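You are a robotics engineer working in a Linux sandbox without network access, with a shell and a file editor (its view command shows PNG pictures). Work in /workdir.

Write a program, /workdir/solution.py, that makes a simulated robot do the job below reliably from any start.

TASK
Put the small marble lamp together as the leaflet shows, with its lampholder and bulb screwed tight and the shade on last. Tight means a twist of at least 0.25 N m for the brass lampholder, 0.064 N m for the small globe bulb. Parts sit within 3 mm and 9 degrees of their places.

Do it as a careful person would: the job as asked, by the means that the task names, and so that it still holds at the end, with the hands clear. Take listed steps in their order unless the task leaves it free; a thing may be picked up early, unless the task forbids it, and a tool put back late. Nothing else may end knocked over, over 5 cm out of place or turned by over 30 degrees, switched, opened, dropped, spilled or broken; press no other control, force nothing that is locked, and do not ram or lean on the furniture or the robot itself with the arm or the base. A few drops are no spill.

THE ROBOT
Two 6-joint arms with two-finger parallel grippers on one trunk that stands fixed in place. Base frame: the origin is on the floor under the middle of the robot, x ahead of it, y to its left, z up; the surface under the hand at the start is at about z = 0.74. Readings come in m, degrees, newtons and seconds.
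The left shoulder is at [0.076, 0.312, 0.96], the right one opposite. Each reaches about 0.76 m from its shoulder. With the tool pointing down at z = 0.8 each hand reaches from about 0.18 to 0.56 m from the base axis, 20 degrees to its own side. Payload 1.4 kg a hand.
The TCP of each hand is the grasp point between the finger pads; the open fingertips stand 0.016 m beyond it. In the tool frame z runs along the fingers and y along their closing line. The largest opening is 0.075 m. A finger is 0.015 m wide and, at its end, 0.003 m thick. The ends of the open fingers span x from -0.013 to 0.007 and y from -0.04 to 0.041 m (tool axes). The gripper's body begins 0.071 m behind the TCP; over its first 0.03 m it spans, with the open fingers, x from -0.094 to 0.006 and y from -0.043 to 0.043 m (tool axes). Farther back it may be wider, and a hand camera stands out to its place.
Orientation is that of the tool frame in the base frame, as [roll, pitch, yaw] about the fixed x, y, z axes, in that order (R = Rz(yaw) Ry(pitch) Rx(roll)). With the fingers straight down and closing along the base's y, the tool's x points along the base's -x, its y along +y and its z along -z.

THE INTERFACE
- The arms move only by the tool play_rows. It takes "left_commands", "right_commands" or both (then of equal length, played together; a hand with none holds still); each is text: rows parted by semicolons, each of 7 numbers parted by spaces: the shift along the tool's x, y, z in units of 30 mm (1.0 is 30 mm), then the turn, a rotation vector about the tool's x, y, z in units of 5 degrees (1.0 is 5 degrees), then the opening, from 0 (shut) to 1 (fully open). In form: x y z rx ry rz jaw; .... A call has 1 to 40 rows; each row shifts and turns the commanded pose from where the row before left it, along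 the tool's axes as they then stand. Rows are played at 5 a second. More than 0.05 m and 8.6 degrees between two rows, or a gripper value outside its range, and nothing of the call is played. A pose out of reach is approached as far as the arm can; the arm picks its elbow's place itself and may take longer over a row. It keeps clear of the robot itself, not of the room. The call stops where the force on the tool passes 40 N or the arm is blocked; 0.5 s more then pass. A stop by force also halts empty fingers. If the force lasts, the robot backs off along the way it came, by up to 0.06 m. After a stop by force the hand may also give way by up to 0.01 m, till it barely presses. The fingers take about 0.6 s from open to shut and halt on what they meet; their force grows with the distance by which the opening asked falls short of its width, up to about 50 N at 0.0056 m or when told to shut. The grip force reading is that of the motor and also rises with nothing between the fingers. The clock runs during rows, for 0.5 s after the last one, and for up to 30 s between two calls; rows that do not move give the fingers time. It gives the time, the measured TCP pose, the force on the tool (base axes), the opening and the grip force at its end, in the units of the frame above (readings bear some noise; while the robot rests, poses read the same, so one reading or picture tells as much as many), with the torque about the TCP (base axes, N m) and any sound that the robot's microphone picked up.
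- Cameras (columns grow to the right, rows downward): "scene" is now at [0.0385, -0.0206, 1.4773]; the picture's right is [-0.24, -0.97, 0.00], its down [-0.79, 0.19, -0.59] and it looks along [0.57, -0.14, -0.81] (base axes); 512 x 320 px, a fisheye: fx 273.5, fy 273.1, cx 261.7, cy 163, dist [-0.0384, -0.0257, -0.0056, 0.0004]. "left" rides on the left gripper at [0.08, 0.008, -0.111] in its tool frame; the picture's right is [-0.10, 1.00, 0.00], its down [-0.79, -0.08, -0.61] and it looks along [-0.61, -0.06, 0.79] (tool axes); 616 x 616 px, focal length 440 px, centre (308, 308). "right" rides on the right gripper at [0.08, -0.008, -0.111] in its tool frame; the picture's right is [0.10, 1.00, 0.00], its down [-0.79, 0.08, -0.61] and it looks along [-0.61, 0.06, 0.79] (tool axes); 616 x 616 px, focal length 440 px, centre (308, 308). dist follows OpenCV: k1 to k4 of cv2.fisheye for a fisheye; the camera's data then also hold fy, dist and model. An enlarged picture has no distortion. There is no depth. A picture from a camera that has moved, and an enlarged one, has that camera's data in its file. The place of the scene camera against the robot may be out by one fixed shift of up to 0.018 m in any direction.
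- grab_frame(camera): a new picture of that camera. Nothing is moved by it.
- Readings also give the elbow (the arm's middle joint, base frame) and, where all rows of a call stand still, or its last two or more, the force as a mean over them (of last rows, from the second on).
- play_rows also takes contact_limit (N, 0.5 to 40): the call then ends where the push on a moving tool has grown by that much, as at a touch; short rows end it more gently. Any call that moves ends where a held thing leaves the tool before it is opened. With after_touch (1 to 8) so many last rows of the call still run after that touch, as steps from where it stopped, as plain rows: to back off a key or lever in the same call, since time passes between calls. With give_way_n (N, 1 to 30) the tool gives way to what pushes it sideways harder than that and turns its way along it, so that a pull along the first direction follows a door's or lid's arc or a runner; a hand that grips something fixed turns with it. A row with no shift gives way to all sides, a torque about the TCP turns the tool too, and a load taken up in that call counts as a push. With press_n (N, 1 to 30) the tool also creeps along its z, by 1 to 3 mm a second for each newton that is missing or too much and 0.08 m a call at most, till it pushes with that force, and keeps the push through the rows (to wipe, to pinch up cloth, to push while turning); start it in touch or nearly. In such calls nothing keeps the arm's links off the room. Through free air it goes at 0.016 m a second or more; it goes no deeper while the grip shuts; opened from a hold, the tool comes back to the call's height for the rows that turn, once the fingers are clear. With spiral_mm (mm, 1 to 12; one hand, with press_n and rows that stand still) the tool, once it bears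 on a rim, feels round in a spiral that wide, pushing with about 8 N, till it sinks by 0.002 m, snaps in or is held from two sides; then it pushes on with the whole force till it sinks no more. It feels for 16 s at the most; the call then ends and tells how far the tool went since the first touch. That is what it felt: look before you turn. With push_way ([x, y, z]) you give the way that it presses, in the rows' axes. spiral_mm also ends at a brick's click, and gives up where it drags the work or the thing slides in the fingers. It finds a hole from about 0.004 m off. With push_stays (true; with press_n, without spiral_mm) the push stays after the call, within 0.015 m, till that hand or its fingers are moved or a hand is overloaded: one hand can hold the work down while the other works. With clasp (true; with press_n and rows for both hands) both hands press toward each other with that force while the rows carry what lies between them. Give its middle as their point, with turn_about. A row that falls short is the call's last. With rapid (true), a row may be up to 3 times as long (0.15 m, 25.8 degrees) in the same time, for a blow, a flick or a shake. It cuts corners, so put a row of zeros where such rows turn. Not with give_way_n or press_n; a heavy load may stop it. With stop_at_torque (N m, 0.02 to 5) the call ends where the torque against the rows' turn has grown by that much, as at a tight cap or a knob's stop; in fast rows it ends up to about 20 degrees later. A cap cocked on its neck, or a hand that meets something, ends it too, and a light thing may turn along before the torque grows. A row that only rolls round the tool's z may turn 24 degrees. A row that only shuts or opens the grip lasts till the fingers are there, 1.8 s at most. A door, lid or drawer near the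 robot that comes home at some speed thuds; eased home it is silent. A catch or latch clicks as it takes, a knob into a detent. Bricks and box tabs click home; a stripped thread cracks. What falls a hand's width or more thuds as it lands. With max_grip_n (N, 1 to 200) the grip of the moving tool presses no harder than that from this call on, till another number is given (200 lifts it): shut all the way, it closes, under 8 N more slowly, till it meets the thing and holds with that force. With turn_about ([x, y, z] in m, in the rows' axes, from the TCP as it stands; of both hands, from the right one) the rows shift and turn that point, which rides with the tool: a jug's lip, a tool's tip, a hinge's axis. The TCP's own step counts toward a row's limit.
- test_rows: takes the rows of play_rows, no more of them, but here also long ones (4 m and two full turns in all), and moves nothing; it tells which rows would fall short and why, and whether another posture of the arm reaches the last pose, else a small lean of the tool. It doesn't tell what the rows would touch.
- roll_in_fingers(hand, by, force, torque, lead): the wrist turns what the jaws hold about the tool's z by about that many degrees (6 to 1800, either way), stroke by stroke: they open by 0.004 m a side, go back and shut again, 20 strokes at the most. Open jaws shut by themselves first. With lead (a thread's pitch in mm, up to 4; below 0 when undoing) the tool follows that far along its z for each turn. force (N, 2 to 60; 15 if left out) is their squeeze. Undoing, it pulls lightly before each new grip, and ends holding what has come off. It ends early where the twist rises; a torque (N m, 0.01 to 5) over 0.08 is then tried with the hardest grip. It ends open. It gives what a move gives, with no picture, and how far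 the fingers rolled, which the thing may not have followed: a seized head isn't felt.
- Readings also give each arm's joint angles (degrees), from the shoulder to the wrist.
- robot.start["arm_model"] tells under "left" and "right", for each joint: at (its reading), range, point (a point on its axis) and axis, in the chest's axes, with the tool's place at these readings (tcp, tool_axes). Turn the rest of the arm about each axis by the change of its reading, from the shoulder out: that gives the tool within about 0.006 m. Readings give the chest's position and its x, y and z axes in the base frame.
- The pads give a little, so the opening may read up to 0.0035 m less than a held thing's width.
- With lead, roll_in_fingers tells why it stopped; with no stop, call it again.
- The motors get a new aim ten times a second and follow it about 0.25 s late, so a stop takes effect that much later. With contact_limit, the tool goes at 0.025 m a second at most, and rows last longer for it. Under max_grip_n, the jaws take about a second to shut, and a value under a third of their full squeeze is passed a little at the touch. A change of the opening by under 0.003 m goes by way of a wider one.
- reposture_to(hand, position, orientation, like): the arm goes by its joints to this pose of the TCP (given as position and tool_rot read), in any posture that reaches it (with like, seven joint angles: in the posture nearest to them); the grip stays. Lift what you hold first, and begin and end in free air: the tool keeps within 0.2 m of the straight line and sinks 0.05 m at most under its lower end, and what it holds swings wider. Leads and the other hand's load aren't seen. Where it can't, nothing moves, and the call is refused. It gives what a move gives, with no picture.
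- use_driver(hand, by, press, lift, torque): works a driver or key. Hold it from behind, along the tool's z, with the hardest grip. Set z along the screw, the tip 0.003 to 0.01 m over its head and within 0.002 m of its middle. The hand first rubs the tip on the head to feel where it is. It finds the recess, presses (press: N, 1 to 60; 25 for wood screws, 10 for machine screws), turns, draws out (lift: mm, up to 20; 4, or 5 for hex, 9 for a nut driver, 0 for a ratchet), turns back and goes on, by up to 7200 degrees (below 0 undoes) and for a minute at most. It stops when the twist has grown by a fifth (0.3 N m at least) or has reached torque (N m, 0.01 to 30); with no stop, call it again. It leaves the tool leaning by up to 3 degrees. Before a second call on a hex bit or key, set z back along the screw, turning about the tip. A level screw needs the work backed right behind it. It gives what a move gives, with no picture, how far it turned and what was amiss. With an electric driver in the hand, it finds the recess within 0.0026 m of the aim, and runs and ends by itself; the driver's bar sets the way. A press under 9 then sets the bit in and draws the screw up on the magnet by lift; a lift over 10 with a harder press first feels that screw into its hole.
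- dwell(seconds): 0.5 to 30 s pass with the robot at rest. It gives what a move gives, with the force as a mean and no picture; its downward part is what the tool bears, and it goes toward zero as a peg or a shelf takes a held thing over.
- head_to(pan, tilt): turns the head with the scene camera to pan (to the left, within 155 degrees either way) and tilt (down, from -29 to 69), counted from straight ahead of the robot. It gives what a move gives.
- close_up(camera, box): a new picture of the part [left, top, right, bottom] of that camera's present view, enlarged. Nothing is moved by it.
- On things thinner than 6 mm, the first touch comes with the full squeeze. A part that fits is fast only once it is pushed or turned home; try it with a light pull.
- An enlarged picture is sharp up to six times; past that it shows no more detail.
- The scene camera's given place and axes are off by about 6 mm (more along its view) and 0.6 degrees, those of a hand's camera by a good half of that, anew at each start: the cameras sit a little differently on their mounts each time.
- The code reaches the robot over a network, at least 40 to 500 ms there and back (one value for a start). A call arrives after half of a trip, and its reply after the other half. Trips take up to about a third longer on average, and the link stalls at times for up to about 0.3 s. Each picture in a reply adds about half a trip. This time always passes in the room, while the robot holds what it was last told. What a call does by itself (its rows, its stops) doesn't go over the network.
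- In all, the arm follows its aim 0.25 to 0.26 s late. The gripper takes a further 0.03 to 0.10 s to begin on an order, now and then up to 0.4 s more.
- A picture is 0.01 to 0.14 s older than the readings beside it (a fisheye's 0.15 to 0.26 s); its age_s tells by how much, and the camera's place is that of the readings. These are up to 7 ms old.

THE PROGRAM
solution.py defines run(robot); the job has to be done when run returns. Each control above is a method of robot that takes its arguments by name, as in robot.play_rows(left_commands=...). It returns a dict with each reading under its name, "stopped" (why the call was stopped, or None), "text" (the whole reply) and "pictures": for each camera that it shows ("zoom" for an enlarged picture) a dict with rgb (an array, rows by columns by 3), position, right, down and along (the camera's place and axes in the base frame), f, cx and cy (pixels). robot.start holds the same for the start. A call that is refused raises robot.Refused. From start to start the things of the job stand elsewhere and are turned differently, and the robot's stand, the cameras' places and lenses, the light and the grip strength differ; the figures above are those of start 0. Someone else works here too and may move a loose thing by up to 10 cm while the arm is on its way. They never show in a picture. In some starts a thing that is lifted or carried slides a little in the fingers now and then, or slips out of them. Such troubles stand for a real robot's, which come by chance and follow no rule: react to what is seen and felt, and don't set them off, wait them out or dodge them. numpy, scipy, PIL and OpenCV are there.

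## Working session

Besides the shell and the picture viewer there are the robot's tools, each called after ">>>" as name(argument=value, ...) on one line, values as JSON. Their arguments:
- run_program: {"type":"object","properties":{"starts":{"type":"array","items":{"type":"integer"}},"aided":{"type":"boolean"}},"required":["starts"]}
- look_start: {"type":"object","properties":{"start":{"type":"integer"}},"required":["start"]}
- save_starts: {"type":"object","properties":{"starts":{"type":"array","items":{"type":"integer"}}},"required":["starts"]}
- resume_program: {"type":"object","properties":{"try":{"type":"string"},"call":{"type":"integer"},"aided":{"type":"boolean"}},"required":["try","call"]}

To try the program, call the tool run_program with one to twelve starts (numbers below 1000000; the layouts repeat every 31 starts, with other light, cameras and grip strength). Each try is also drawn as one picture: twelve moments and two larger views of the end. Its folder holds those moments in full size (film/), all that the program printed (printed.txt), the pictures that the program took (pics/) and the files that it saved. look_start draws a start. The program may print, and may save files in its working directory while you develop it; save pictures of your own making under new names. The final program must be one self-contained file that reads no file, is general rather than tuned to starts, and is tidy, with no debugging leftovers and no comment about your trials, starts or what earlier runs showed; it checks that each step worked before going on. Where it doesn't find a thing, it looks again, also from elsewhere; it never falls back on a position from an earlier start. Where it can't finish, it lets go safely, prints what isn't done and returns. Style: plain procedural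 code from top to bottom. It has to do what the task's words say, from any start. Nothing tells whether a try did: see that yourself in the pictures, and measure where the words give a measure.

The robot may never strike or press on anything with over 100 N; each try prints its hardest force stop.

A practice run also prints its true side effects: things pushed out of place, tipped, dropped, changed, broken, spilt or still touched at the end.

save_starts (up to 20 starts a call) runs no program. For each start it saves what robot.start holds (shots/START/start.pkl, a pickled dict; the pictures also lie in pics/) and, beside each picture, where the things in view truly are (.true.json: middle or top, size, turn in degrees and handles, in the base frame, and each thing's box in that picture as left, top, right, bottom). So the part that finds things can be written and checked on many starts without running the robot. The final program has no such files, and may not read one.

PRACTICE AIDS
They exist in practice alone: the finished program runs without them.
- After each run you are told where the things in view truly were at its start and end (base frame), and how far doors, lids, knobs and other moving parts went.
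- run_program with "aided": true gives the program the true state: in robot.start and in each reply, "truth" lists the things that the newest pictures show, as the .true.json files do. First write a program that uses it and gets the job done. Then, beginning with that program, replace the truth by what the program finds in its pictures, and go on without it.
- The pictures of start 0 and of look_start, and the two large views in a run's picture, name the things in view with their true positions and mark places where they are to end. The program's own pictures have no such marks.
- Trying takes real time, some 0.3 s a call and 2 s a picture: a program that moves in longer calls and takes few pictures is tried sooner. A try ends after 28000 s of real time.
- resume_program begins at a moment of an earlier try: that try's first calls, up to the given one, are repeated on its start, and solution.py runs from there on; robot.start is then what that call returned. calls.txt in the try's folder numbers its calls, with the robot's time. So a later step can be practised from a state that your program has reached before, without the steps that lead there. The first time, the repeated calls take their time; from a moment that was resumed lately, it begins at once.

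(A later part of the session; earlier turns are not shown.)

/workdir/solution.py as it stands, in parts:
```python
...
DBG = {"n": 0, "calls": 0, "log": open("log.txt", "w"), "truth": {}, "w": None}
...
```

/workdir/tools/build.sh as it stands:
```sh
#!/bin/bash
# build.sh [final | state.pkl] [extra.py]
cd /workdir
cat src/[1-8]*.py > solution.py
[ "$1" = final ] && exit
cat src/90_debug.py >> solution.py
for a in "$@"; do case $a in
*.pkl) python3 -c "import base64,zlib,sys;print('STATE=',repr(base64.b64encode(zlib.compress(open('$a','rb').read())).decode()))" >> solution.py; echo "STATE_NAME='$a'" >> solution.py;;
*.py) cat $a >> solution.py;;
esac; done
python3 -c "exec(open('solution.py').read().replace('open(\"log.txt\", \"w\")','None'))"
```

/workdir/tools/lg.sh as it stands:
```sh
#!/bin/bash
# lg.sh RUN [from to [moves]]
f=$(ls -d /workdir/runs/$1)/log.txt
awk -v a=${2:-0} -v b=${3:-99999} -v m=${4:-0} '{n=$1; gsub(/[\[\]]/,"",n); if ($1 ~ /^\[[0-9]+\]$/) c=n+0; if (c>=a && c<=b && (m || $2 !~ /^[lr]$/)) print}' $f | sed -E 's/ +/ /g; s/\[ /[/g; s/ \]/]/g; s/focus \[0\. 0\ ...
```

>>> run_program(starts=[59,88,89,91,92,250,252,254,259,262,263,90], aided=true)

```text
start 59: the program ran to its end; ended at 1077 s after 794 calls; force stops 0; side effects: none; picture: runs/053_start59/film.png
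truly, at the start (base frame, m): tall marble taper middle [0.387, 0.384, 0.77], turned 132.0 degrees; brass band middle [0.59, 0.315, 0.757], turned -90.0 degrees; brass band middle [0.59, 0.245, 0.757], turned -90.0 degrees; brass band middle [0.59, 0.175, 0.757], turned -90.0 degrees; green marble block middle [0.462, 0.136, 0.747], turned 0.0 degrees; green marble block middle [0.625, -0.054, 0.747], turned 85.0 degrees; flared marble block middle [0.51, -0.171, 0.765], turned -65.0 degrees; small linen lampshade middle [0.6, -0.386, 0.785], turned 25.0 degrees; brass lampholder middle [0.353, -0.2, 0.759], turned 97.0 degrees; small globe bulb middle [0.342, -0.347, 0.772], turned -166.0 degrees; marble lamp foot middle [0.505, -0.03, 0.835], turned -90.0 degrees
truly, at the end (base frame, m): tall marble taper middle [0.506, -0.03, 0.794], turned 89.0 degrees; brass band middle [0.506, -0.03, 0.864], turned 179.0 degrees; brass band middle [0.506, -0.03, 0.826], turned 179.0 degrees; brass band middle [0.506, -0.03, 0.845], turned 179.0 degrees; green marble block middle [0.505, -0.03, 0.836], turned 89.0 degrees; green marble block middle [0.506, -0.03, 0.855], turned 90.0 degrees; small linen lampshade middle [0.505, -0.029, 0.978], turned 35.0 degrees; brass lampholder middle [0.505, -0.03, 0.936], turned -154.0 degrees; small globe bulb middle [0.505, -0.03, 0.971], turned -32.0 degrees
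After 4 of 10 parts: the green isn't between the fingers as meant.
The holder is tight: 0.45 N m, against 0.07 N m running free.
The bulb is tight: 0.50 N m, against 0.06 N m running free.
The lamp is put together.

start 88: the program ran to its end; ended at 1117 s after 815 calls; force stops 0; side effects: none; picture: runs/053_start88/film.png
truly, at the start (base frame, m): tall marble taper middle [0.472, -0.062, 0.77], turned 88.0 degrees; brass band middle [0.44, 0.365, 0.757], turned -90.0 degrees; brass band middle [0.44, 0.295, 0.757], turned -90.0 degrees; brass band middle [0.44, 0.225, 0.757], turned -90.0 degrees; green marble block middle [0.329, 0.179, 0.747], turned -170.0 degrees; green marble block middle [0.52, 0.279, 0.747], turned 64.0 degrees; flared marble block middle [0.374, -0.141, 0.765], turned -111.0 degrees; small linen lampshade middle [0.29, -0.449, 0.785], turned 94.0 degrees; brass lampholder middle [0.2, 0.07, 0.759], turned 178.0 degrees; small globe bulb middle [0.192, -0.305, 0.772], turned -111.0 degrees; marble lamp foot middle [0.355, 0.02, 0.835], turned -90.0 degrees
truly, at the end (base frame, m): tall marble taper middle [0.356, 0.02, 0.794], turned 89.0 degrees; flared marble block middle [0.356, 0.02, 0.892], turned -1.0 degrees; small linen lampshade middle [0.354, 0.019, 0.978], turned -88.0 degrees; brass lampholder middle [0.355, 0.02, 0.936], turned -166.0 degrees; small globe bulb middle [0.355, 0.02, 0.971], turned -96.0 degrees
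After 7 of 10 parts: the left arm stopped: stopped in row 2 (left hand): the held thing left the tool; the commanded pose is now the measured one.
The holder is tight: 0.62 N m, against 0.07 N m running free.
The bulb is tight: 0.30 N m, against 0.05 N m running free.
The lamp is put together.

start 89: the program ran to its end; ended at 1104 s after 728 calls; force stops 0; side effects: none; picture: runs/053_start89/film.png
truly, at the start (base frame, m): tall marble taper middle [0.411, 0.329, 0.77], turned 7.0 degrees; brass band middle [0.54, 0.315, 0.757], turned -90.0 degrees; brass band middle [0.54, 0.245, 0.757], turned -90.0 degrees; brass band middle [0.54, 0.175, 0.757], turned -90.0 degrees; green marble block middle [0.634, 0.227, 0.747], turned -140.0 degrees; green marble block middle [0.425, 0.238, 0.747], turned 49.0 degrees; flared marble block middle [0.342, -0.24, 0.765], turned -73.0 degrees; small linen lampshade middle [0.593, -0.344, 0.785], turned -152.0 degrees; brass lampholder middle [0.585, -0.175, 0.759], turned 37.0 degrees; small globe bulb middle [0.332, -0.332, 0.772], turned -79.0 degrees; marble lamp foot middle [0.455, -0.03, 0.835], turned -90.0 degrees
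truly, at the end (base frame, m): tall marble taper middle [0.455, -0.03, 0.794], turned -91.0 degrees; brass band middle [0.455, -0.03, 0.845], turned -180.0 degrees; brass band middle [0.455, -0.03, 0.826], turned 180.0 degrees; green marble block middle [0.455, -0.03, 0.836], turned -90.0 degrees; flared marble block middle [0.455, -0.03, 0.892], turned -90.0 degrees; small linen lampshade middle [0.456, -0.028, 0.978], turned -91.0 degrees; brass lampholder middle [0.455, -0.03, 0.936], turned 136.0 degrees; small globe bulb middle [0.455, -0.03, 0.971], turned 54.0 degrees
The holder is tight: 0.40 N m, against 0.09 N m running free.
The bulb is tight: 0.36 N m, against 0.06 N m running free.
The lamp is put together.

start 91: the program ran to its end; ended at 961 s after 718 calls; force stops 0; side effects: none; picture: runs/053_start91/film.png
truly, at the start (base frame, m): tall marble taper middle [0.606, 0.115, 0.77], turned -8.0 degrees; brass band middle [0.54, 0.265, 0.757], turned -90.0 degrees; brass band middle [0.54, 0.195, 0.757], turned -90.0 degrees; brass band middle [0.54, 0.125, 0.757], turned -90.0 degrees; green marble block middle [0.419, 0.192, 0.747], turned 62.0 degrees; green marble block middle [0.303, -0.052, 0.747], turned 68.0 degrees; flared marble block middle [0.529, -0.435, 0.765], turned -49.0 degrees; small linen lampshade middle [0.559, -0.264, 0.785], turned -17.0 degrees; brass lampholder middle [0.351, -0.361, 0.759], turned 88.0 degrees; small globe bulb middle [0.442, -0.433, 0.772], turned 38.0 degrees; marble lamp foot middle [0.455, -0.08, 0.835], turned -90.0 degrees
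truly, at the end (base frame, m): tall marble taper middle [0.455, -0.081, 0.794], turned -90.0 degrees; brass band middle [0.455, -0.08, 0.845], turned 179.0 degrees; brass band middle [0.455, -0.08, 0.864], turned 179.0 degrees; brass band middle [0.455, -0.08, 0.826], turned -178.0 degrees; green marble block middle [0.455, -0.08, 0.855], turned 89.0 degrees; green marble block middle [0.455, -0.08, 0.836], turned 90.0 degrees; flared marble block middle [0.455, -0.08, 0.892], turned 0.0 degrees; small linen lampshade middle [0.454, -0.081, 0.978], turned 30.0 degrees; brass lampholder middle [0.455, -0.08, 0.936], turned 89.0 degrees; small globe bulb middle [0.455, -0.08, 0.971], turned -174.0 degrees
The holder is tight: 0.49 N m, against 0.08 N m running free.
The bulb is tight: 0.24 N m, against 0.06 N m running free.
The lamp is put together.

start 92: the program ran to its end; ended at 1001 s after 739 calls; force stops 0; side effects: none; picture: runs/053_start92/film.png
truly, at the start (base frame, m): tall marble taper middle [0.439, 0.152, 0.77], turned 41.0 degrees; brass band middle [0.54, 0.215, 0.757], turned -90.0 degrees; brass band middle [0.54, 0.145, 0.757], turned -90.0 degrees; brass band middle [0.54, 0.075, 0.757], turned -90.0 degrees; green marble block middle [0.514, 0.001, 0.747], turned 130.0 degrees; green marble block middle [0.397, -0.008, 0.747], turned 168.0 degrees; flared marble block middle [0.521, -0.238, 0.765], turned 5.0 degrees; small linen lampshade middle [0.34, -0.393, 0.785], turned -46.0 degrees; brass lampholder middle [0.303, -0.156, 0.759], turned -139.0 degrees; small globe bulb middle [0.484, -0.486, 0.772], turned 2.0 degrees; marble lamp foot middle [0.455, -0.13, 0.835], turned -90.0 degrees; leaflet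 middle [0.775, -0.169, 0.873], turned -81.0 degrees
truly, at the end (base frame, m): tall marble taper middle [0.455, -0.13, 0.794], turned 90.0 degrees; brass band middle [0.455, -0.13, 0.845], turned 180.0 degrees; brass band middle [0.455, -0.131, 0.864], turned 180.0 degrees; brass band middle [0.455, -0.13, 0.826], turned 0.0 degrees; green marble block middle [0.455, -0.13, 0.855], turned 180.0 degrees; green marble block middle [0.455, -0.131, 0.836], turned -90.0 degrees; flared marble block middle [0.455, -0.13, 0.892], turned -1.0 degrees; small linen lampshade middle [0.456, -0.13, 0.978], turned 32.0 degrees; brass lampholder middle [0.455, -0.13, 0.936], turned -152.0 degrees; small globe bulb middle [0.455, -0.13, 0.971], turned 14.0 degrees; model shelf middle [0.405, 0.855, 0.757], turned 0.0 degrees
The holder is tight: 0.46 N m, against 0.09 N m running free.
The bulb is tight: 0.32 N m, against 0.06 N m running free.
The lamp is put together.

start 250: the program ran to its end; ended at 1015 s after 711 calls; force stops 0; side effects: none; picture: runs/053_start250/film.png
truly, at the start (base frame, m): tall marble taper middle [0.481, 0.138, 0.77], turned 177.0 degrees; brass band middle [0.44, 0.415, 0.757], turned -90.0 degrees; brass band middle [0.44, 0.345, 0.757], turned -90.0 degrees; brass band middle [0.44, 0.275, 0.757], turned -90.0 degrees; green marble block middle [0.347, 0.279, 0.747], turned -68.0 degrees; green marble block middle [0.586, 0.427, 0.747], turned -107.0 degrees; flared marble block middle [0.281, -0.109, 0.765], turned -50.0 degrees; small linen lampshade middle [0.499, -0.316, 0.785], turned -65.0 degrees; brass lampholder middle [0.402, -0.098, 0.759], turned 101.0 degrees; small globe bulb middle [0.229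, -0.225, 0.772], turned 150.0 degrees; marble lamp foot middle [0.355, 0.07, 0.835], turned -90.0 degrees; leaflet middle [0.661, 0.055, 0.873], turned -90.0 degrees
truly, at the end (base frame, m): tall marble taper middle [0.355, 0.07, 0.794], turned -179.0 degrees; brass band middle [0.355, 0.07, 0.826], turned 179.0 degrees; flared marble block middle [0.354, 0.07, 0.892], turned 0.0 degrees; small linen lampshade middle [0.356, 0.071, 0.978], turned 32.0 degrees; brass lampholder middle [0.355, 0.07, 0.936], turned 129.0 degrees; small globe bulb middle [0.355, 0.07, 0.971], turned -148.0 degrees
The holder is tight: 0.68 N m, against 0.08 N m running free.
The bulb is tight: 0.44 N m, against 0.06 N m running free.
The lamp is put together.

start 252: the program ran to its end; ended at 943 s after 711 calls; force stops 0; side effects: none; picture: runs/053_start252/film.png
truly, at the start (base frame, m): tall marble taper middle [0.346, 0.06, 0.77], turned 69.0 degrees; brass band middle [0.44, 0.265, 0.757], turned -90.0 degrees; brass band middle [0.44, 0.195, 0.757], turned -90.0 degrees; brass band middle [0.44, 0.125, 0.757], turned -90.0 degrees; green marble block middle [0.328, 0.244, 0.747], turned -40.0 degrees; green marble block middle [0.303, 0.17, 0.747], turned -29.0 degrees; flared marble block middle [0.281, -0.31, 0.765], turned -69.0 degrees; small linen lampshade middle [0.434, -0.281, 0.785], turned -32.0 degrees; brass lampholder middle [0.263, -0.217, 0.759], turned 64.0 degrees; small globe bulb middle [0.53, -0.455, 0.772], turned -118.0 degrees; marble lamp foot middle [0.355, -0.08, 0.835], turned -90.0 degrees; leaflet middle [0.67, 0.019, 0.873], turned -87.0 degrees
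truly, at the end (base frame, m): tall marble taper middle [0.355, -0.08, 0.794], turned 90.0 degrees; green marble block middle [0.355, -0.08, 0.855], turned -90.0 degrees; flared marble block middle [0.355, -0.08, 0.892], turned 89.0 degrees; small linen lampshade middle [0.356, -0.079, 0.978], turned 30.0 degrees; brass lampholder middle [0.355, -0.08, 0.936], turned 49.0 degrees; small globe bulb middle [0.355, -0.08, 0.971], turned -13.0 degrees; model shelf middle [0.305, 0.905, 0.757], turned 0.0 degrees
The holder is tight: 0.48 N m, against 0.07 N m running free.
The bulb is tight: 0.37 N m, against 0.06 N m running free.
The lamp is put together.

start 254: the program ran to its end; ended at 1160 s after 857 calls; force stops 0; side effects: none; picture: runs/053_start254/film.png
truly, at the start (base frame, m): tall marble taper middle [0.312, 0.083, 0.77], turned -75.0 degrees; brass band middle [0.49, 0.215, 0.757], turned -90.0 degrees; brass band middle [0.49, 0.145, 0.757], turned -90.0 degrees; brass band middle [0.49, 0.075, 0.757], turned -90.0 degrees; green marble block middle [0.241, -0.13, 0.747], turned -14.0 degrees; green marble block middle [0.346, 0.297, 0.747], turned -91.0 degrees; flared marble block middle [0.285, -0.299, 0.765], turned -1.0 degrees; small linen lampshade middle [0.528, -0.433, 0.785], turned -56.0 degrees; brass lampholder middle [0.474, -0.249, 0.759], turned -109.0 degrees; small globe bulb middle [0.357, -0.376, 0.772], turned -104.0 degrees; marble lamp foot middle [0.405, -0.13, 0.835], turned -90.0 degrees
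truly, at the end (base frame, m): tall marble taper middle [0.405, -0.131, 0.794], turned -90.0 degrees; brass band middle [0.405, -0.131, 0.826], turned 180.0 degrees; brass band middle [0.405, -0.131, 0.845], turned 0.0 degrees; green marble block middle [0.406, -0.131, 0.836], turned 179.0 degrees; flared marble block middle [0.405, -0.131, 0.892], turned -1.0 degrees; small linen lampshade middle [0.404, -0.131, 0.978], turned 31.0 degrees; brass lampholder middle [0.405, -0.13, 0.936], turned 9.0 degrees; small globe bulb middle [0.405, -0.13, 0.971], turned 16.0 degrees; model shelf middle [0.355, 0.855, 0.757], turned 0.0 degrees
After 2 of 10 parts: the left arm stopped: stopped in row 3 (left hand): the held thing left the tool; the commanded pose is now the measured one.
After 7 of 10 parts: the right arm stopped: stopped in row 12 (right hand): the held thing left the tool; the commanded pose is now the measured one.
The holder is tight: 0.47 N m, against 0.07 N m running free.
The bulb is tight: 0.23 N m, against 0.05 N m running free.
The lamp is put together.

start 259: the program ran to its end; ended at 1118 s after 723 calls; force stops 0; side effects: none; picture: runs/053_start259/film.png
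truly, at the start (base frame, m): tall marble taper middle [0.278, -0.011, 0.77], turned -151.0 degrees; brass band middle [0.49, 0.195, 0.757], turned -90.0 degrees; brass band middle [0.49, 0.125, 0.757], turned -90.0 degrees; green marble block middle [0.517, 0.012, 0.747], turned -166.0 degrees; green marble block middle [0.247, 0.143, 0.747], turned 159.0 degrees; flared marble block middle [0.364, 0.058, 0.765], turned -8.0 degrees; small linen lampshade middle [0.531, -0.497, 0.785], turned 91.0 degrees; brass lampholder middle [0.255, -0.219, 0.759], turned -101.0 degrees; small globe bulb middle [0.496, -0.212, 0.772], turned -25.0 degrees; marble lamp foot middle [0.405, -0.08, 0.835], turned -90.0 degrees; leaflet middle [0.738, -0.177, 0.873], turned -97.0 degrees
truly, at the end (base frame, m): tall marble taper middle [0.405, -0.08, 0.794], turned 180.0 degrees; brass band middle [0.405, -0.08, 0.826], turned 180.0 degrees; brass band middle [0.405, -0.08, 0.864], turned 179.0 degrees; green marble block middle [0.404, -0.08, 0.855], turned 180.0 degrees; green marble block middle [0.405, -0.08, 0.836], turned -180.0 degrees; small linen lampshade middle [0.403, -0.08, 0.978], turned 150.0 degrees; brass lampholder middle [0.405, -0.08, 0.936], turned -127.0 degrees; small globe bulb middle [0.405, -0.08, 0.971], turned 78.0 degrees; model shelf middle [0.355, 0.905, 0.757], turned 0.0 degrees
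The holder is tight: 0.42 N m, against 0.08 N m running free.
The bulb is tight: 0.38 N m, against 0.06 N m running free.
The lamp is put together.

start 262: the program ran to its end; ended at 984 s after 746 calls; force stops 0; side effects: none; picture: runs/053_start262/film.png
truly, at the start (base frame, m): tall marble taper middle [0.357, 0.011, 0.77], turned 121.0 degrees; brass band middle [0.44, 0.215, 0.757], turned -90.0 degrees; brass band middle [0.44, 0.145, 0.757], turned -90.0 degrees; brass band middle [0.44, 0.075, 0.757], turned -90.0 degrees; green marble block middle [0.39, 0.315, 0.747], turned -39.0 degrees; green marble block middle [0.274, 0.116, 0.747], turned 88.0 degrees; flared marble block middle [0.47, -0.084, 0.765], turned 58.0 degrees; small linen lampshade middle [0.29, -0.342, 0.785], turned -107.0 degrees; brass lampholder middle [0.21, -0.183, 0.759], turned 132.0 degrees; small globe bulb middle [0.471, -0.468, 0.772], turned 138.0 degrees; marble lamp foot middle [0.355, -0.13, 0.835], turned -90.0 degrees; leaflet middle [0.656, 0.005, 0.873], turned -81.0 degrees
truly, at the end (base frame, m): tall marble taper middle [0.355, -0.13, 0.794], turned 89.0 degrees; brass band middle [0.355, -0.131, 0.826], turned 179.0 degrees; flared marble block middle [0.355, -0.13, 0.892], turned 89.0 degrees; small linen lampshade middle [0.356, -0.131, 0.978], turned -90.0 degrees; brass lampholder middle [0.355, -0.13, 0.936], turned 77.0 degrees; small globe bulb middle [0.355, -0.13, 0.971], turned -60.0 degrees; model shelf middle [0.305, 0.855, 0.757], turned 0.0 degrees; model end panel middle [0.43, 0.837, 0.782], turned -180.0 degrees
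The holder is tight: 0.55 N m, against 0.07 N m running free.
The bulb is tight: 0.35 N m, against 0.05 N m running free.
The lamp is put together.

start 263: the program ran to its end; ended at 1071 s after 730 calls; force stops 0; side effects: none; picture: runs/053_start263/film.png
truly, at the start (base frame, m): tall marble taper middle [0.389, 0.455, 0.77], turned -42.0 degrees; brass band middle [0.44, 0.315, 0.757], turned -90.0 degrees; brass band middle [0.44, 0.245, 0.757], turned -90.0 degrees; brass band middle [0.44, 0.175, 0.757], turned -90.0 degrees; green marble block middle [0.306, 0.228, 0.747], turned -160.0 degrees; green marble block middle [0.511, 0.063, 0.747], turned -115.0 degrees; flared marble block middle [0.221, -0.028, 0.765], turned 107.0 degrees; small linen lampshade middle [0.464, -0.434, 0.785], turned 100.0 degrees; brass lampholder middle [0.21, -0.223, 0.759], turned 4.0 degrees; small globe bulb middle [0.386, -0.162, 0.772], turned 179.0 degrees; marble lamp foot middle [0.355, -0.03, 0.835], turned -90.0 degrees; leaflet middle [0.681, -0.084, 0.873], turned -83.0 degrees
truly, at the end (base frame, m): tall marble taper middle [0.355, -0.03, 0.794], turned -91.0 degrees; flared marble block middle [0.355, -0.03, 0.892], turned 89.0 degrees; small linen lampshade middle [0.355, -0.031, 0.978], turned -91.0 degrees; brass lampholder middle [0.355, -0.03, 0.936], turned -21.0 degrees; small globe bulb middle [0.355, -0.03, 0.971], turned -91.0 degrees
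The holder is tight: 0.57 N m, against 0.07 N m running free.
The bulb is tight: 0.20 N m, against 0.06 N m running free.
The lamp is put together.

start 90: the program ran to its end; ended at 967 s after 787 calls; force stops 0; side effects: none; picture: runs/053_start90/film.png
truly, at the start (base frame, m): tall marble taper middle [0.387, 0.384, 0.77], turned 132.0 degrees; brass band middle [0.59, 0.315, 0.757], turned -90.0 degrees; brass band middle [0.59, 0.245, 0.757], turned -90.0 degrees; brass band middle [0.59, 0.175, 0.757], turned -90.0 degrees; green marble block middle [0.462, 0.136, 0.747], turned 0.0 degrees; green marble block middle [0.625, -0.054, 0.747], turned 85.0 degrees; flared marble block middle [0.51, -0.171, 0.765], turned -65.0 degrees; small linen lampshade middle [0.6, -0.386, 0.785], turned 25.0 degrees; brass lampholder middle [0.353, -0.2, 0.759], turned 97.0 degrees; small globe bulb middle [0.342, -0.347, 0.772], turned -166.0 degrees; marble lamp foot middle [0.505, -0.03, 0.835], turned -90.0 degrees
truly, at the end (base frame, m): tall marble taper middle [0.505, -0.03, 0.794], turned 90.0 degrees; brass band middle [0.505, -0.031, 0.864], turned 180.0 degrees; brass band middle [0.505, -0.03, 0.826], turned 179.0 degrees; brass band middle [0.505, -0.03, 0.845], turned 179.0 degrees; green marble block middle [0.505, -0.03, 0.836], turned 89.0 degrees; green marble block middle [0.505, -0.03, 0.855], turned 90.0 degrees; small linen lampshade middle [0.506, -0.03, 0.978], turned 151.0 degrees; brass lampholder middle [0.505, -0.03, 0.936], turned -155.0 degrees; small globe bulb middle [0.505, -0.03, 0.971], turned -30.0 degrees
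After 4 of 10 parts: the green isn't between the fingers as meant.
The holder is tight: 0.44 N m, against 0.07 N m running free.
The bulb is tight: 0.41 N m, against 0.05 N m running free.
The lamp is put together.
```

```bash
cd /workdir; wc -l /tmp/d3.txt; grep -E "FAIL|tight|limit|\] .*\[|stroke" /tmp/d3.txt | cut -c1-220; cat tools/sm.sh; tools/sm.sh 053 | cut -c1-200 | head -70
```

```text
200 /tmp/d3.txt
1232 ok [ 0.36 -0.03] stroke7:30
1242 ok [ 0.36 -0.13] relay4 stroke8:30
1287 ok [ 0.36 -0.08] stroke7:30
1300 ok [ 0.36 -0.08] relay0 stroke7:30
1320 ok [ 0.46 -0.13] tight8:3
1324 ok [ 0.36 -0.08] relay4 stroke7:30
1353 ok [ 0.36 -0.08] stroke7:30
#!/bin/bash
for d in $(ls -dv /workdir/runs/$1_start${2:-*}); do n=$(basename $d); echo "== $n $(tail -1 $d/log.txt)"; /workdir/tools/lg.sh $n | grep -E "TROUBLE|MOVED|screwed|!!| False |spokes.*z \[(0.9|1)" | sed -E 's/tool \[0\. .*//; s/; the commanded.*//; s/assemble fit_part //; s/diff.*//' | awk '{k=$0; sub(/^\[[0-9]+\]/,"",k); if (k!=p) print; p=k}' | cut -c1-${3:-150}; done
== 053_start59 [794] real 1863 cpu 54 routes 4
[241] TROUBLE the green isnt between the fingers as meant [take close_on check_hold]
[247] ** MOVED green marble block [0.617 -0.059 0.747] 114.0 0
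[258] askew False [613.8 -62.3 740.] yaw 23.3 lean 0.0 TRUE yaw 114.0 tilt 0 z [0.74 0.754] 
[592] screwed 102 median 0.07 last [0.06 0.29 0.11 0.42 0.33 0.35 0.53 0.45]
[740] screwed 74 median 0.06 last [0.04 0.06 0.05 0.06 0.12 0.12 0.47 0.5]
[759] spokes -0.9 -> -0.9 TRUE yaw 35.0 tilt 3 z [1.024 1.123] 
[763] spokes -0.5 -> -0.5 TRUE yaw 35.0 tilt 1 z [1.008 1.101] 
[794] spokes 0.2 -> 4.7 TRUE yaw 35.0 tilt 0 z [0.933 1.023] 
== 053_start88 [815] real 1975 cpu 60 routes 4
[366] !! play_rows stopped in row 2 left hand: the held thing left the tool
[366] screwed 7 median 0.06 last [0.04 0.06 0.06 0.05 0.13 0.06 0.07]
[366] TROUBLE the left arm stopped: stopped in row 2 left hand: the held thing left the tool
[544] screwed 103 median 0.07 last [0.12 0.09 0.18 0.13 0.24 0.31 0.39 0.62]
[575] ** MOVED small globe bulb [0.475 -0.114 0.772] 159.0 0
[711] screwed 74 median 0.05 last [0.02 0.1 0.0 0.02 0.11 0.16 0.21 0.3]
[732] spokes 120.8 -> 120.8 TRUE yaw -88.0 tilt 3 z [1.023 1.123] 
[736] spokes 119.5 -> 119.5 TRUE yaw -89.0 tilt 1 z [1.01 1.104] 
[815] spokes 118.9 -> 120.9 TRUE yaw -88.0 tilt 0 z [0.933 1.023] 
== 053_start89 [728] real 1887 cpu 36 routes 3
[526] screwed 102 median 0.09 last [0.09 0.16 0.28 0.13 0.28 0.57 0.46 0.4]
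[674] screwed 74 median 0.06 last [0.01 0.06 0.06 0.06 0.1 0.1 0.36 0.36]
[695] spokes 122.4 -> 122.4 TRUE yaw -88.0 tilt 1 z [1.024 1.116] 
[702] spokes 120.0 -> 120.0 TRUE yaw -91.0 tilt 0 z [1.009 1.1] 
[728] spokes 120.5 -> 120.0 TRUE yaw -91.0 tilt 0 z [0.933 1.023] 
== 053_start90 [787] real 1742 cpu 42 routes 4
[242] TROUBLE the green isnt between the fingers as meant [take close_on check_hold]
[248] ** MOVED green marble block [0.614 -0.058 0.747] 115.0 0
[259] askew False [612.4 -60.7 740.] yaw 24.6 lean 0.0 TRUE yaw 115.0 tilt 0 z [0.74 0.754] 
[578] screwed 102 median 0.08 last [0.08 0.13 0.3 0.26 0.33 0.39 0.39 0.44]
[730] screwed 75 median 0.05 last [0.01 0.04 0.04 0.13 0.19 0.13 0.41 0.41]
[754] spokes 120.7 -> 120.7 TRUE yaw 152.0 tilt 3 z [1.018 1.118] 
[759] spokes 119.9 -> 119.9 TRUE yaw 151.0 tilt 1 z [1.007 1.099] 
[787] spokes 119.7 -> 119.7 TRUE yaw 151.0 tilt 0 z [0.933 1.023] 
== 053_start91 [718] real 1798 cpu 40 routes 3
[512] screwed 104 median 0.08 last [0.06 0.15 0.12 0.27 0.29 0.35 0.66 0.49]
[656] screwed 74 median 0.06 last [0.01 0.08 0.09 0.11 0.15 0.11 0.47 0.24]
[681] spokes 0.2 -> 1.7 TRUE yaw 31.0 tilt 1 z [1.026 1.12] 
[688] spokes 1.5 -> -0.5 TRUE yaw 30.0 tilt 0 z [1.01 1.101] 
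[694] spokes 0.2 -> 0.2 TRUE yaw 30.0 tilt 0 z [1.012 1.104] 
[718] spokes -0.6 -> 0.4 TRUE yaw 30.0 tilt 0 z [0.933 1.023] 
== 053_start92 [739] real 1747 cpu 41 routes 4
[531] screwed 102 median 0.09 last [0.15 0.17 0.1 0.25 0.27 0.41 0.45 0.46]
[686] screwed 74 median 0.06 last [0.04 0.05 0.08 0.07 0.13 0.13 0.4 0.32]
[707] spokes 122.3 -> 122.3 TRUE yaw 34.0 tilt 1 z [1.024 1.116] 
[712] spokes 119.4 -> 119.4 TRUE yaw 31.0 tilt 0 z [1.007 1.099] 
[739] spokes 119.8 -> 121.3 TRUE yaw 32.0 tilt 0 z [0.933 1.023] 
== 053_start250 [711] real 1843 cpu 43 routes 5
[508] screwed 103 median 0.08 last [0.16 0.15 0.31 0.33 0.56 0.37 0.41 0.68]
[654] screwed 75 median 0.06 last [0.07 0.06 0.03 0.12 0.17 0.22 0.27 0.44]
[679] spokes 122.2 -> 122.2 TRUE yaw 33.0 tilt 2 z [1.021 1.119] 
[685] spokes 119.1 -> 119.1 TRUE yaw 31.0 tilt 1 z [1.007 1.099] 
[711] spokes 120.6 -> 121.6 TRUE yaw 32.0 tilt 0 z [0.933 1.023] 
== 053_start252 [711] real 1790 cpu 39 routes 4
[515] screwed 106 median 0.07 last [0.23 0.35 0.29 0.36 0.33 0.38 0.4 0.48]
[655] screwed 74 median 0.06 last [0.06 0.04 0.03 0.02 0.08 0.11 0.49 0.37]
[676] spokes 120.2 -> 122.7 TRUE yaw 33.0 tilt 1 z [1.026 1.118] 
[684] spokes 120.9 -> 120.9 TRUE yaw 31.0 tilt 1 z [1.01 1.102] 
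[688] spokes 119.1 -> 119.1 TRUE yaw 30.0 tilt 1 z [1.008 1.102] 
[711] spokes 119.4 -> 121.4 TRUE yaw 30.0 tilt 0 z [0.933 1.023] 
== 053_start254 [857] real 1930 cpu 94 routes 6
[131] !! play_rows stopped in row 3 left hand: the held thing left the tool
[131] TROUBLE the left arm stopped: stopped in row 3 left hand: the held thing left the tool
[148] askew False [351.7 295.1 738.8] yaw 0.6 lean 1.7 TRUE yaw -91.0 tilt 0 z [0.74 0.754] 
[361] !! play_rows stopped in row 12 right hand: the held thing left the tool
[361] TROUBLE the right arm stopped: stopped in row 12 right hand: the held thing left the tool
[366] ** MOVED small linen lampshade [0.539 -0.454 0.785] -54.0 0
[366] ** MOVED brass lampholder [0.496 -0.356 0.759] -169.0 180
[377] askew False [491.9 -361. 778.] yaw -0.1 lean 180.0 TRUE yaw -169.0 tilt 180 z [0.74 0.778] 
[391] ** MOVED brass lampholder [0.35 0.044 0.797] -133.0 112
```

View /workdir/runs/053_start59/film.png

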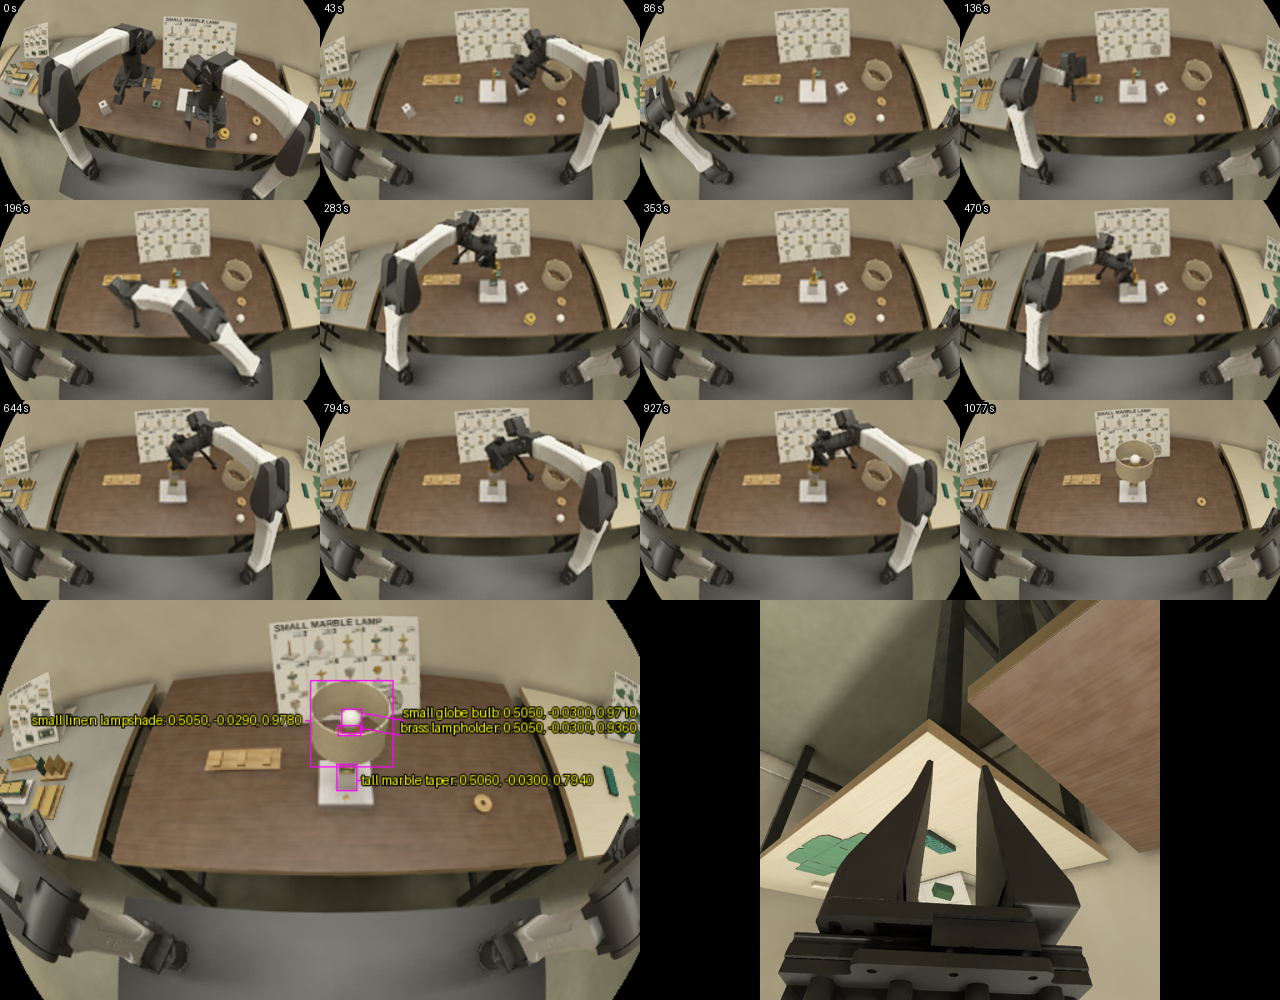

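```bash
cd /workdir; tools/sm.sh 053 | cut -c1-200 | tail -n +71 | grep -v spokes; tools/build.sh final; wc solution.py; awk 'length>120' solution.py; python3 - <<'E'
import ast,re,collections
s=open('/workdir/solution.py').read(); t=ast.parse(s)
loads=collections.Counter(n.id for n in ast.walk(t) if isinstance(n,ast.Name) and isinstance(n.ctx,ast.Load))
for n in t.body:
    if isinstance(n,ast.FunctionDef):
        if not loads[n.name]: print('unused function',n.name)
        l={m.id for m in ast.walk(n) if isinstance(m,ast.Name) and isinstance(m.ctx,ast.Load)}
        for a in n.args.args:
            if a.arg not in l: print('unused arg',n.name,a.arg)
        for m in ast.walk(n):
            if isinstance(m,ast.Name) and isinstance(m.ctx,ast.Store) and m.id not in l and m.id!='_': print('unused local',n.name,m.id)
    elif isinstance(n,ast.Assign):
        for m in ast.walk(n.targets[0]):
            if isinstance(m,ast.Name) and not loads[m.id]: print('unused const',m.id)
print(re.findall(r'open\(|truth|pickle|DBG',s))
exec(s)
E
```

```text
[405] ** MOVED brass lampholder [0.347 0.039 0.766] -136.0 117
[411] askew False [360.3 26.8 775.6] yaw 143.2 lean 115.4 TRUE yaw -136.0 tilt 117 z [0.725 0.807] 
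[426] ** MOVED brass lampholder [0.31 0.082 0.79] 162.0 57
[439] ** MOVED brass lampholder [0.313 0.078 0.763] 162.0 55
[440] askew False [303.9 63.5 753.3] yaw 54.6 lean 56.0 TRUE yaw 162.0 tilt 55 z [0.722 0.804] 
[639] screwed 105 median 0.07 last [0.33 0.2 0.41 0.1 0.45 0.34 0.61 0.47]
[795] screwed 74 median 0.05 last [0.04 0.07 0.02 0.03 0.08 0.27 0.2 0.23]
== 053_start259 [723] real 1924 cpu 38 routes 3
[520] screwed 101 median 0.08 last [0.12 0.17 0.13 0.12 0.12 0.65 0.46 0.42]
[670] screwed 76 median 0.06 last [0.06 0.05 0.17 0.12 0.17 0.14 0.43 0.38]
== 053_start262 [746] real 1768 cpu 52 routes 5
[366] ** MOVED brass lampholder [0.27 0.038 0.759] 117.0 0
[549] screwed 107 median 0.07 last [0.35 0.19 0.13 0.36 0.48 0.32 0.37 0.55]
[694] screwed 75 median 0.05 last [0.04 0.06 0.06 0.13 0.31 0.16 0.55 0.35]
== 053_start263 [730] real 1983 cpu 39 routes 6
[524] screwed 118 median 0.07 last [0.58 0.24 0.32 0.27 0.35 0.28 0.62 0.57]
[672] screwed 75 median 0.06 last [0.06 0.03 0.07 0.11 0.15 0.27 0.23 0.2]
 1869 11987 89442 solution.py
unused function run
['open(', 'open(', 'open(', 'open(']
```

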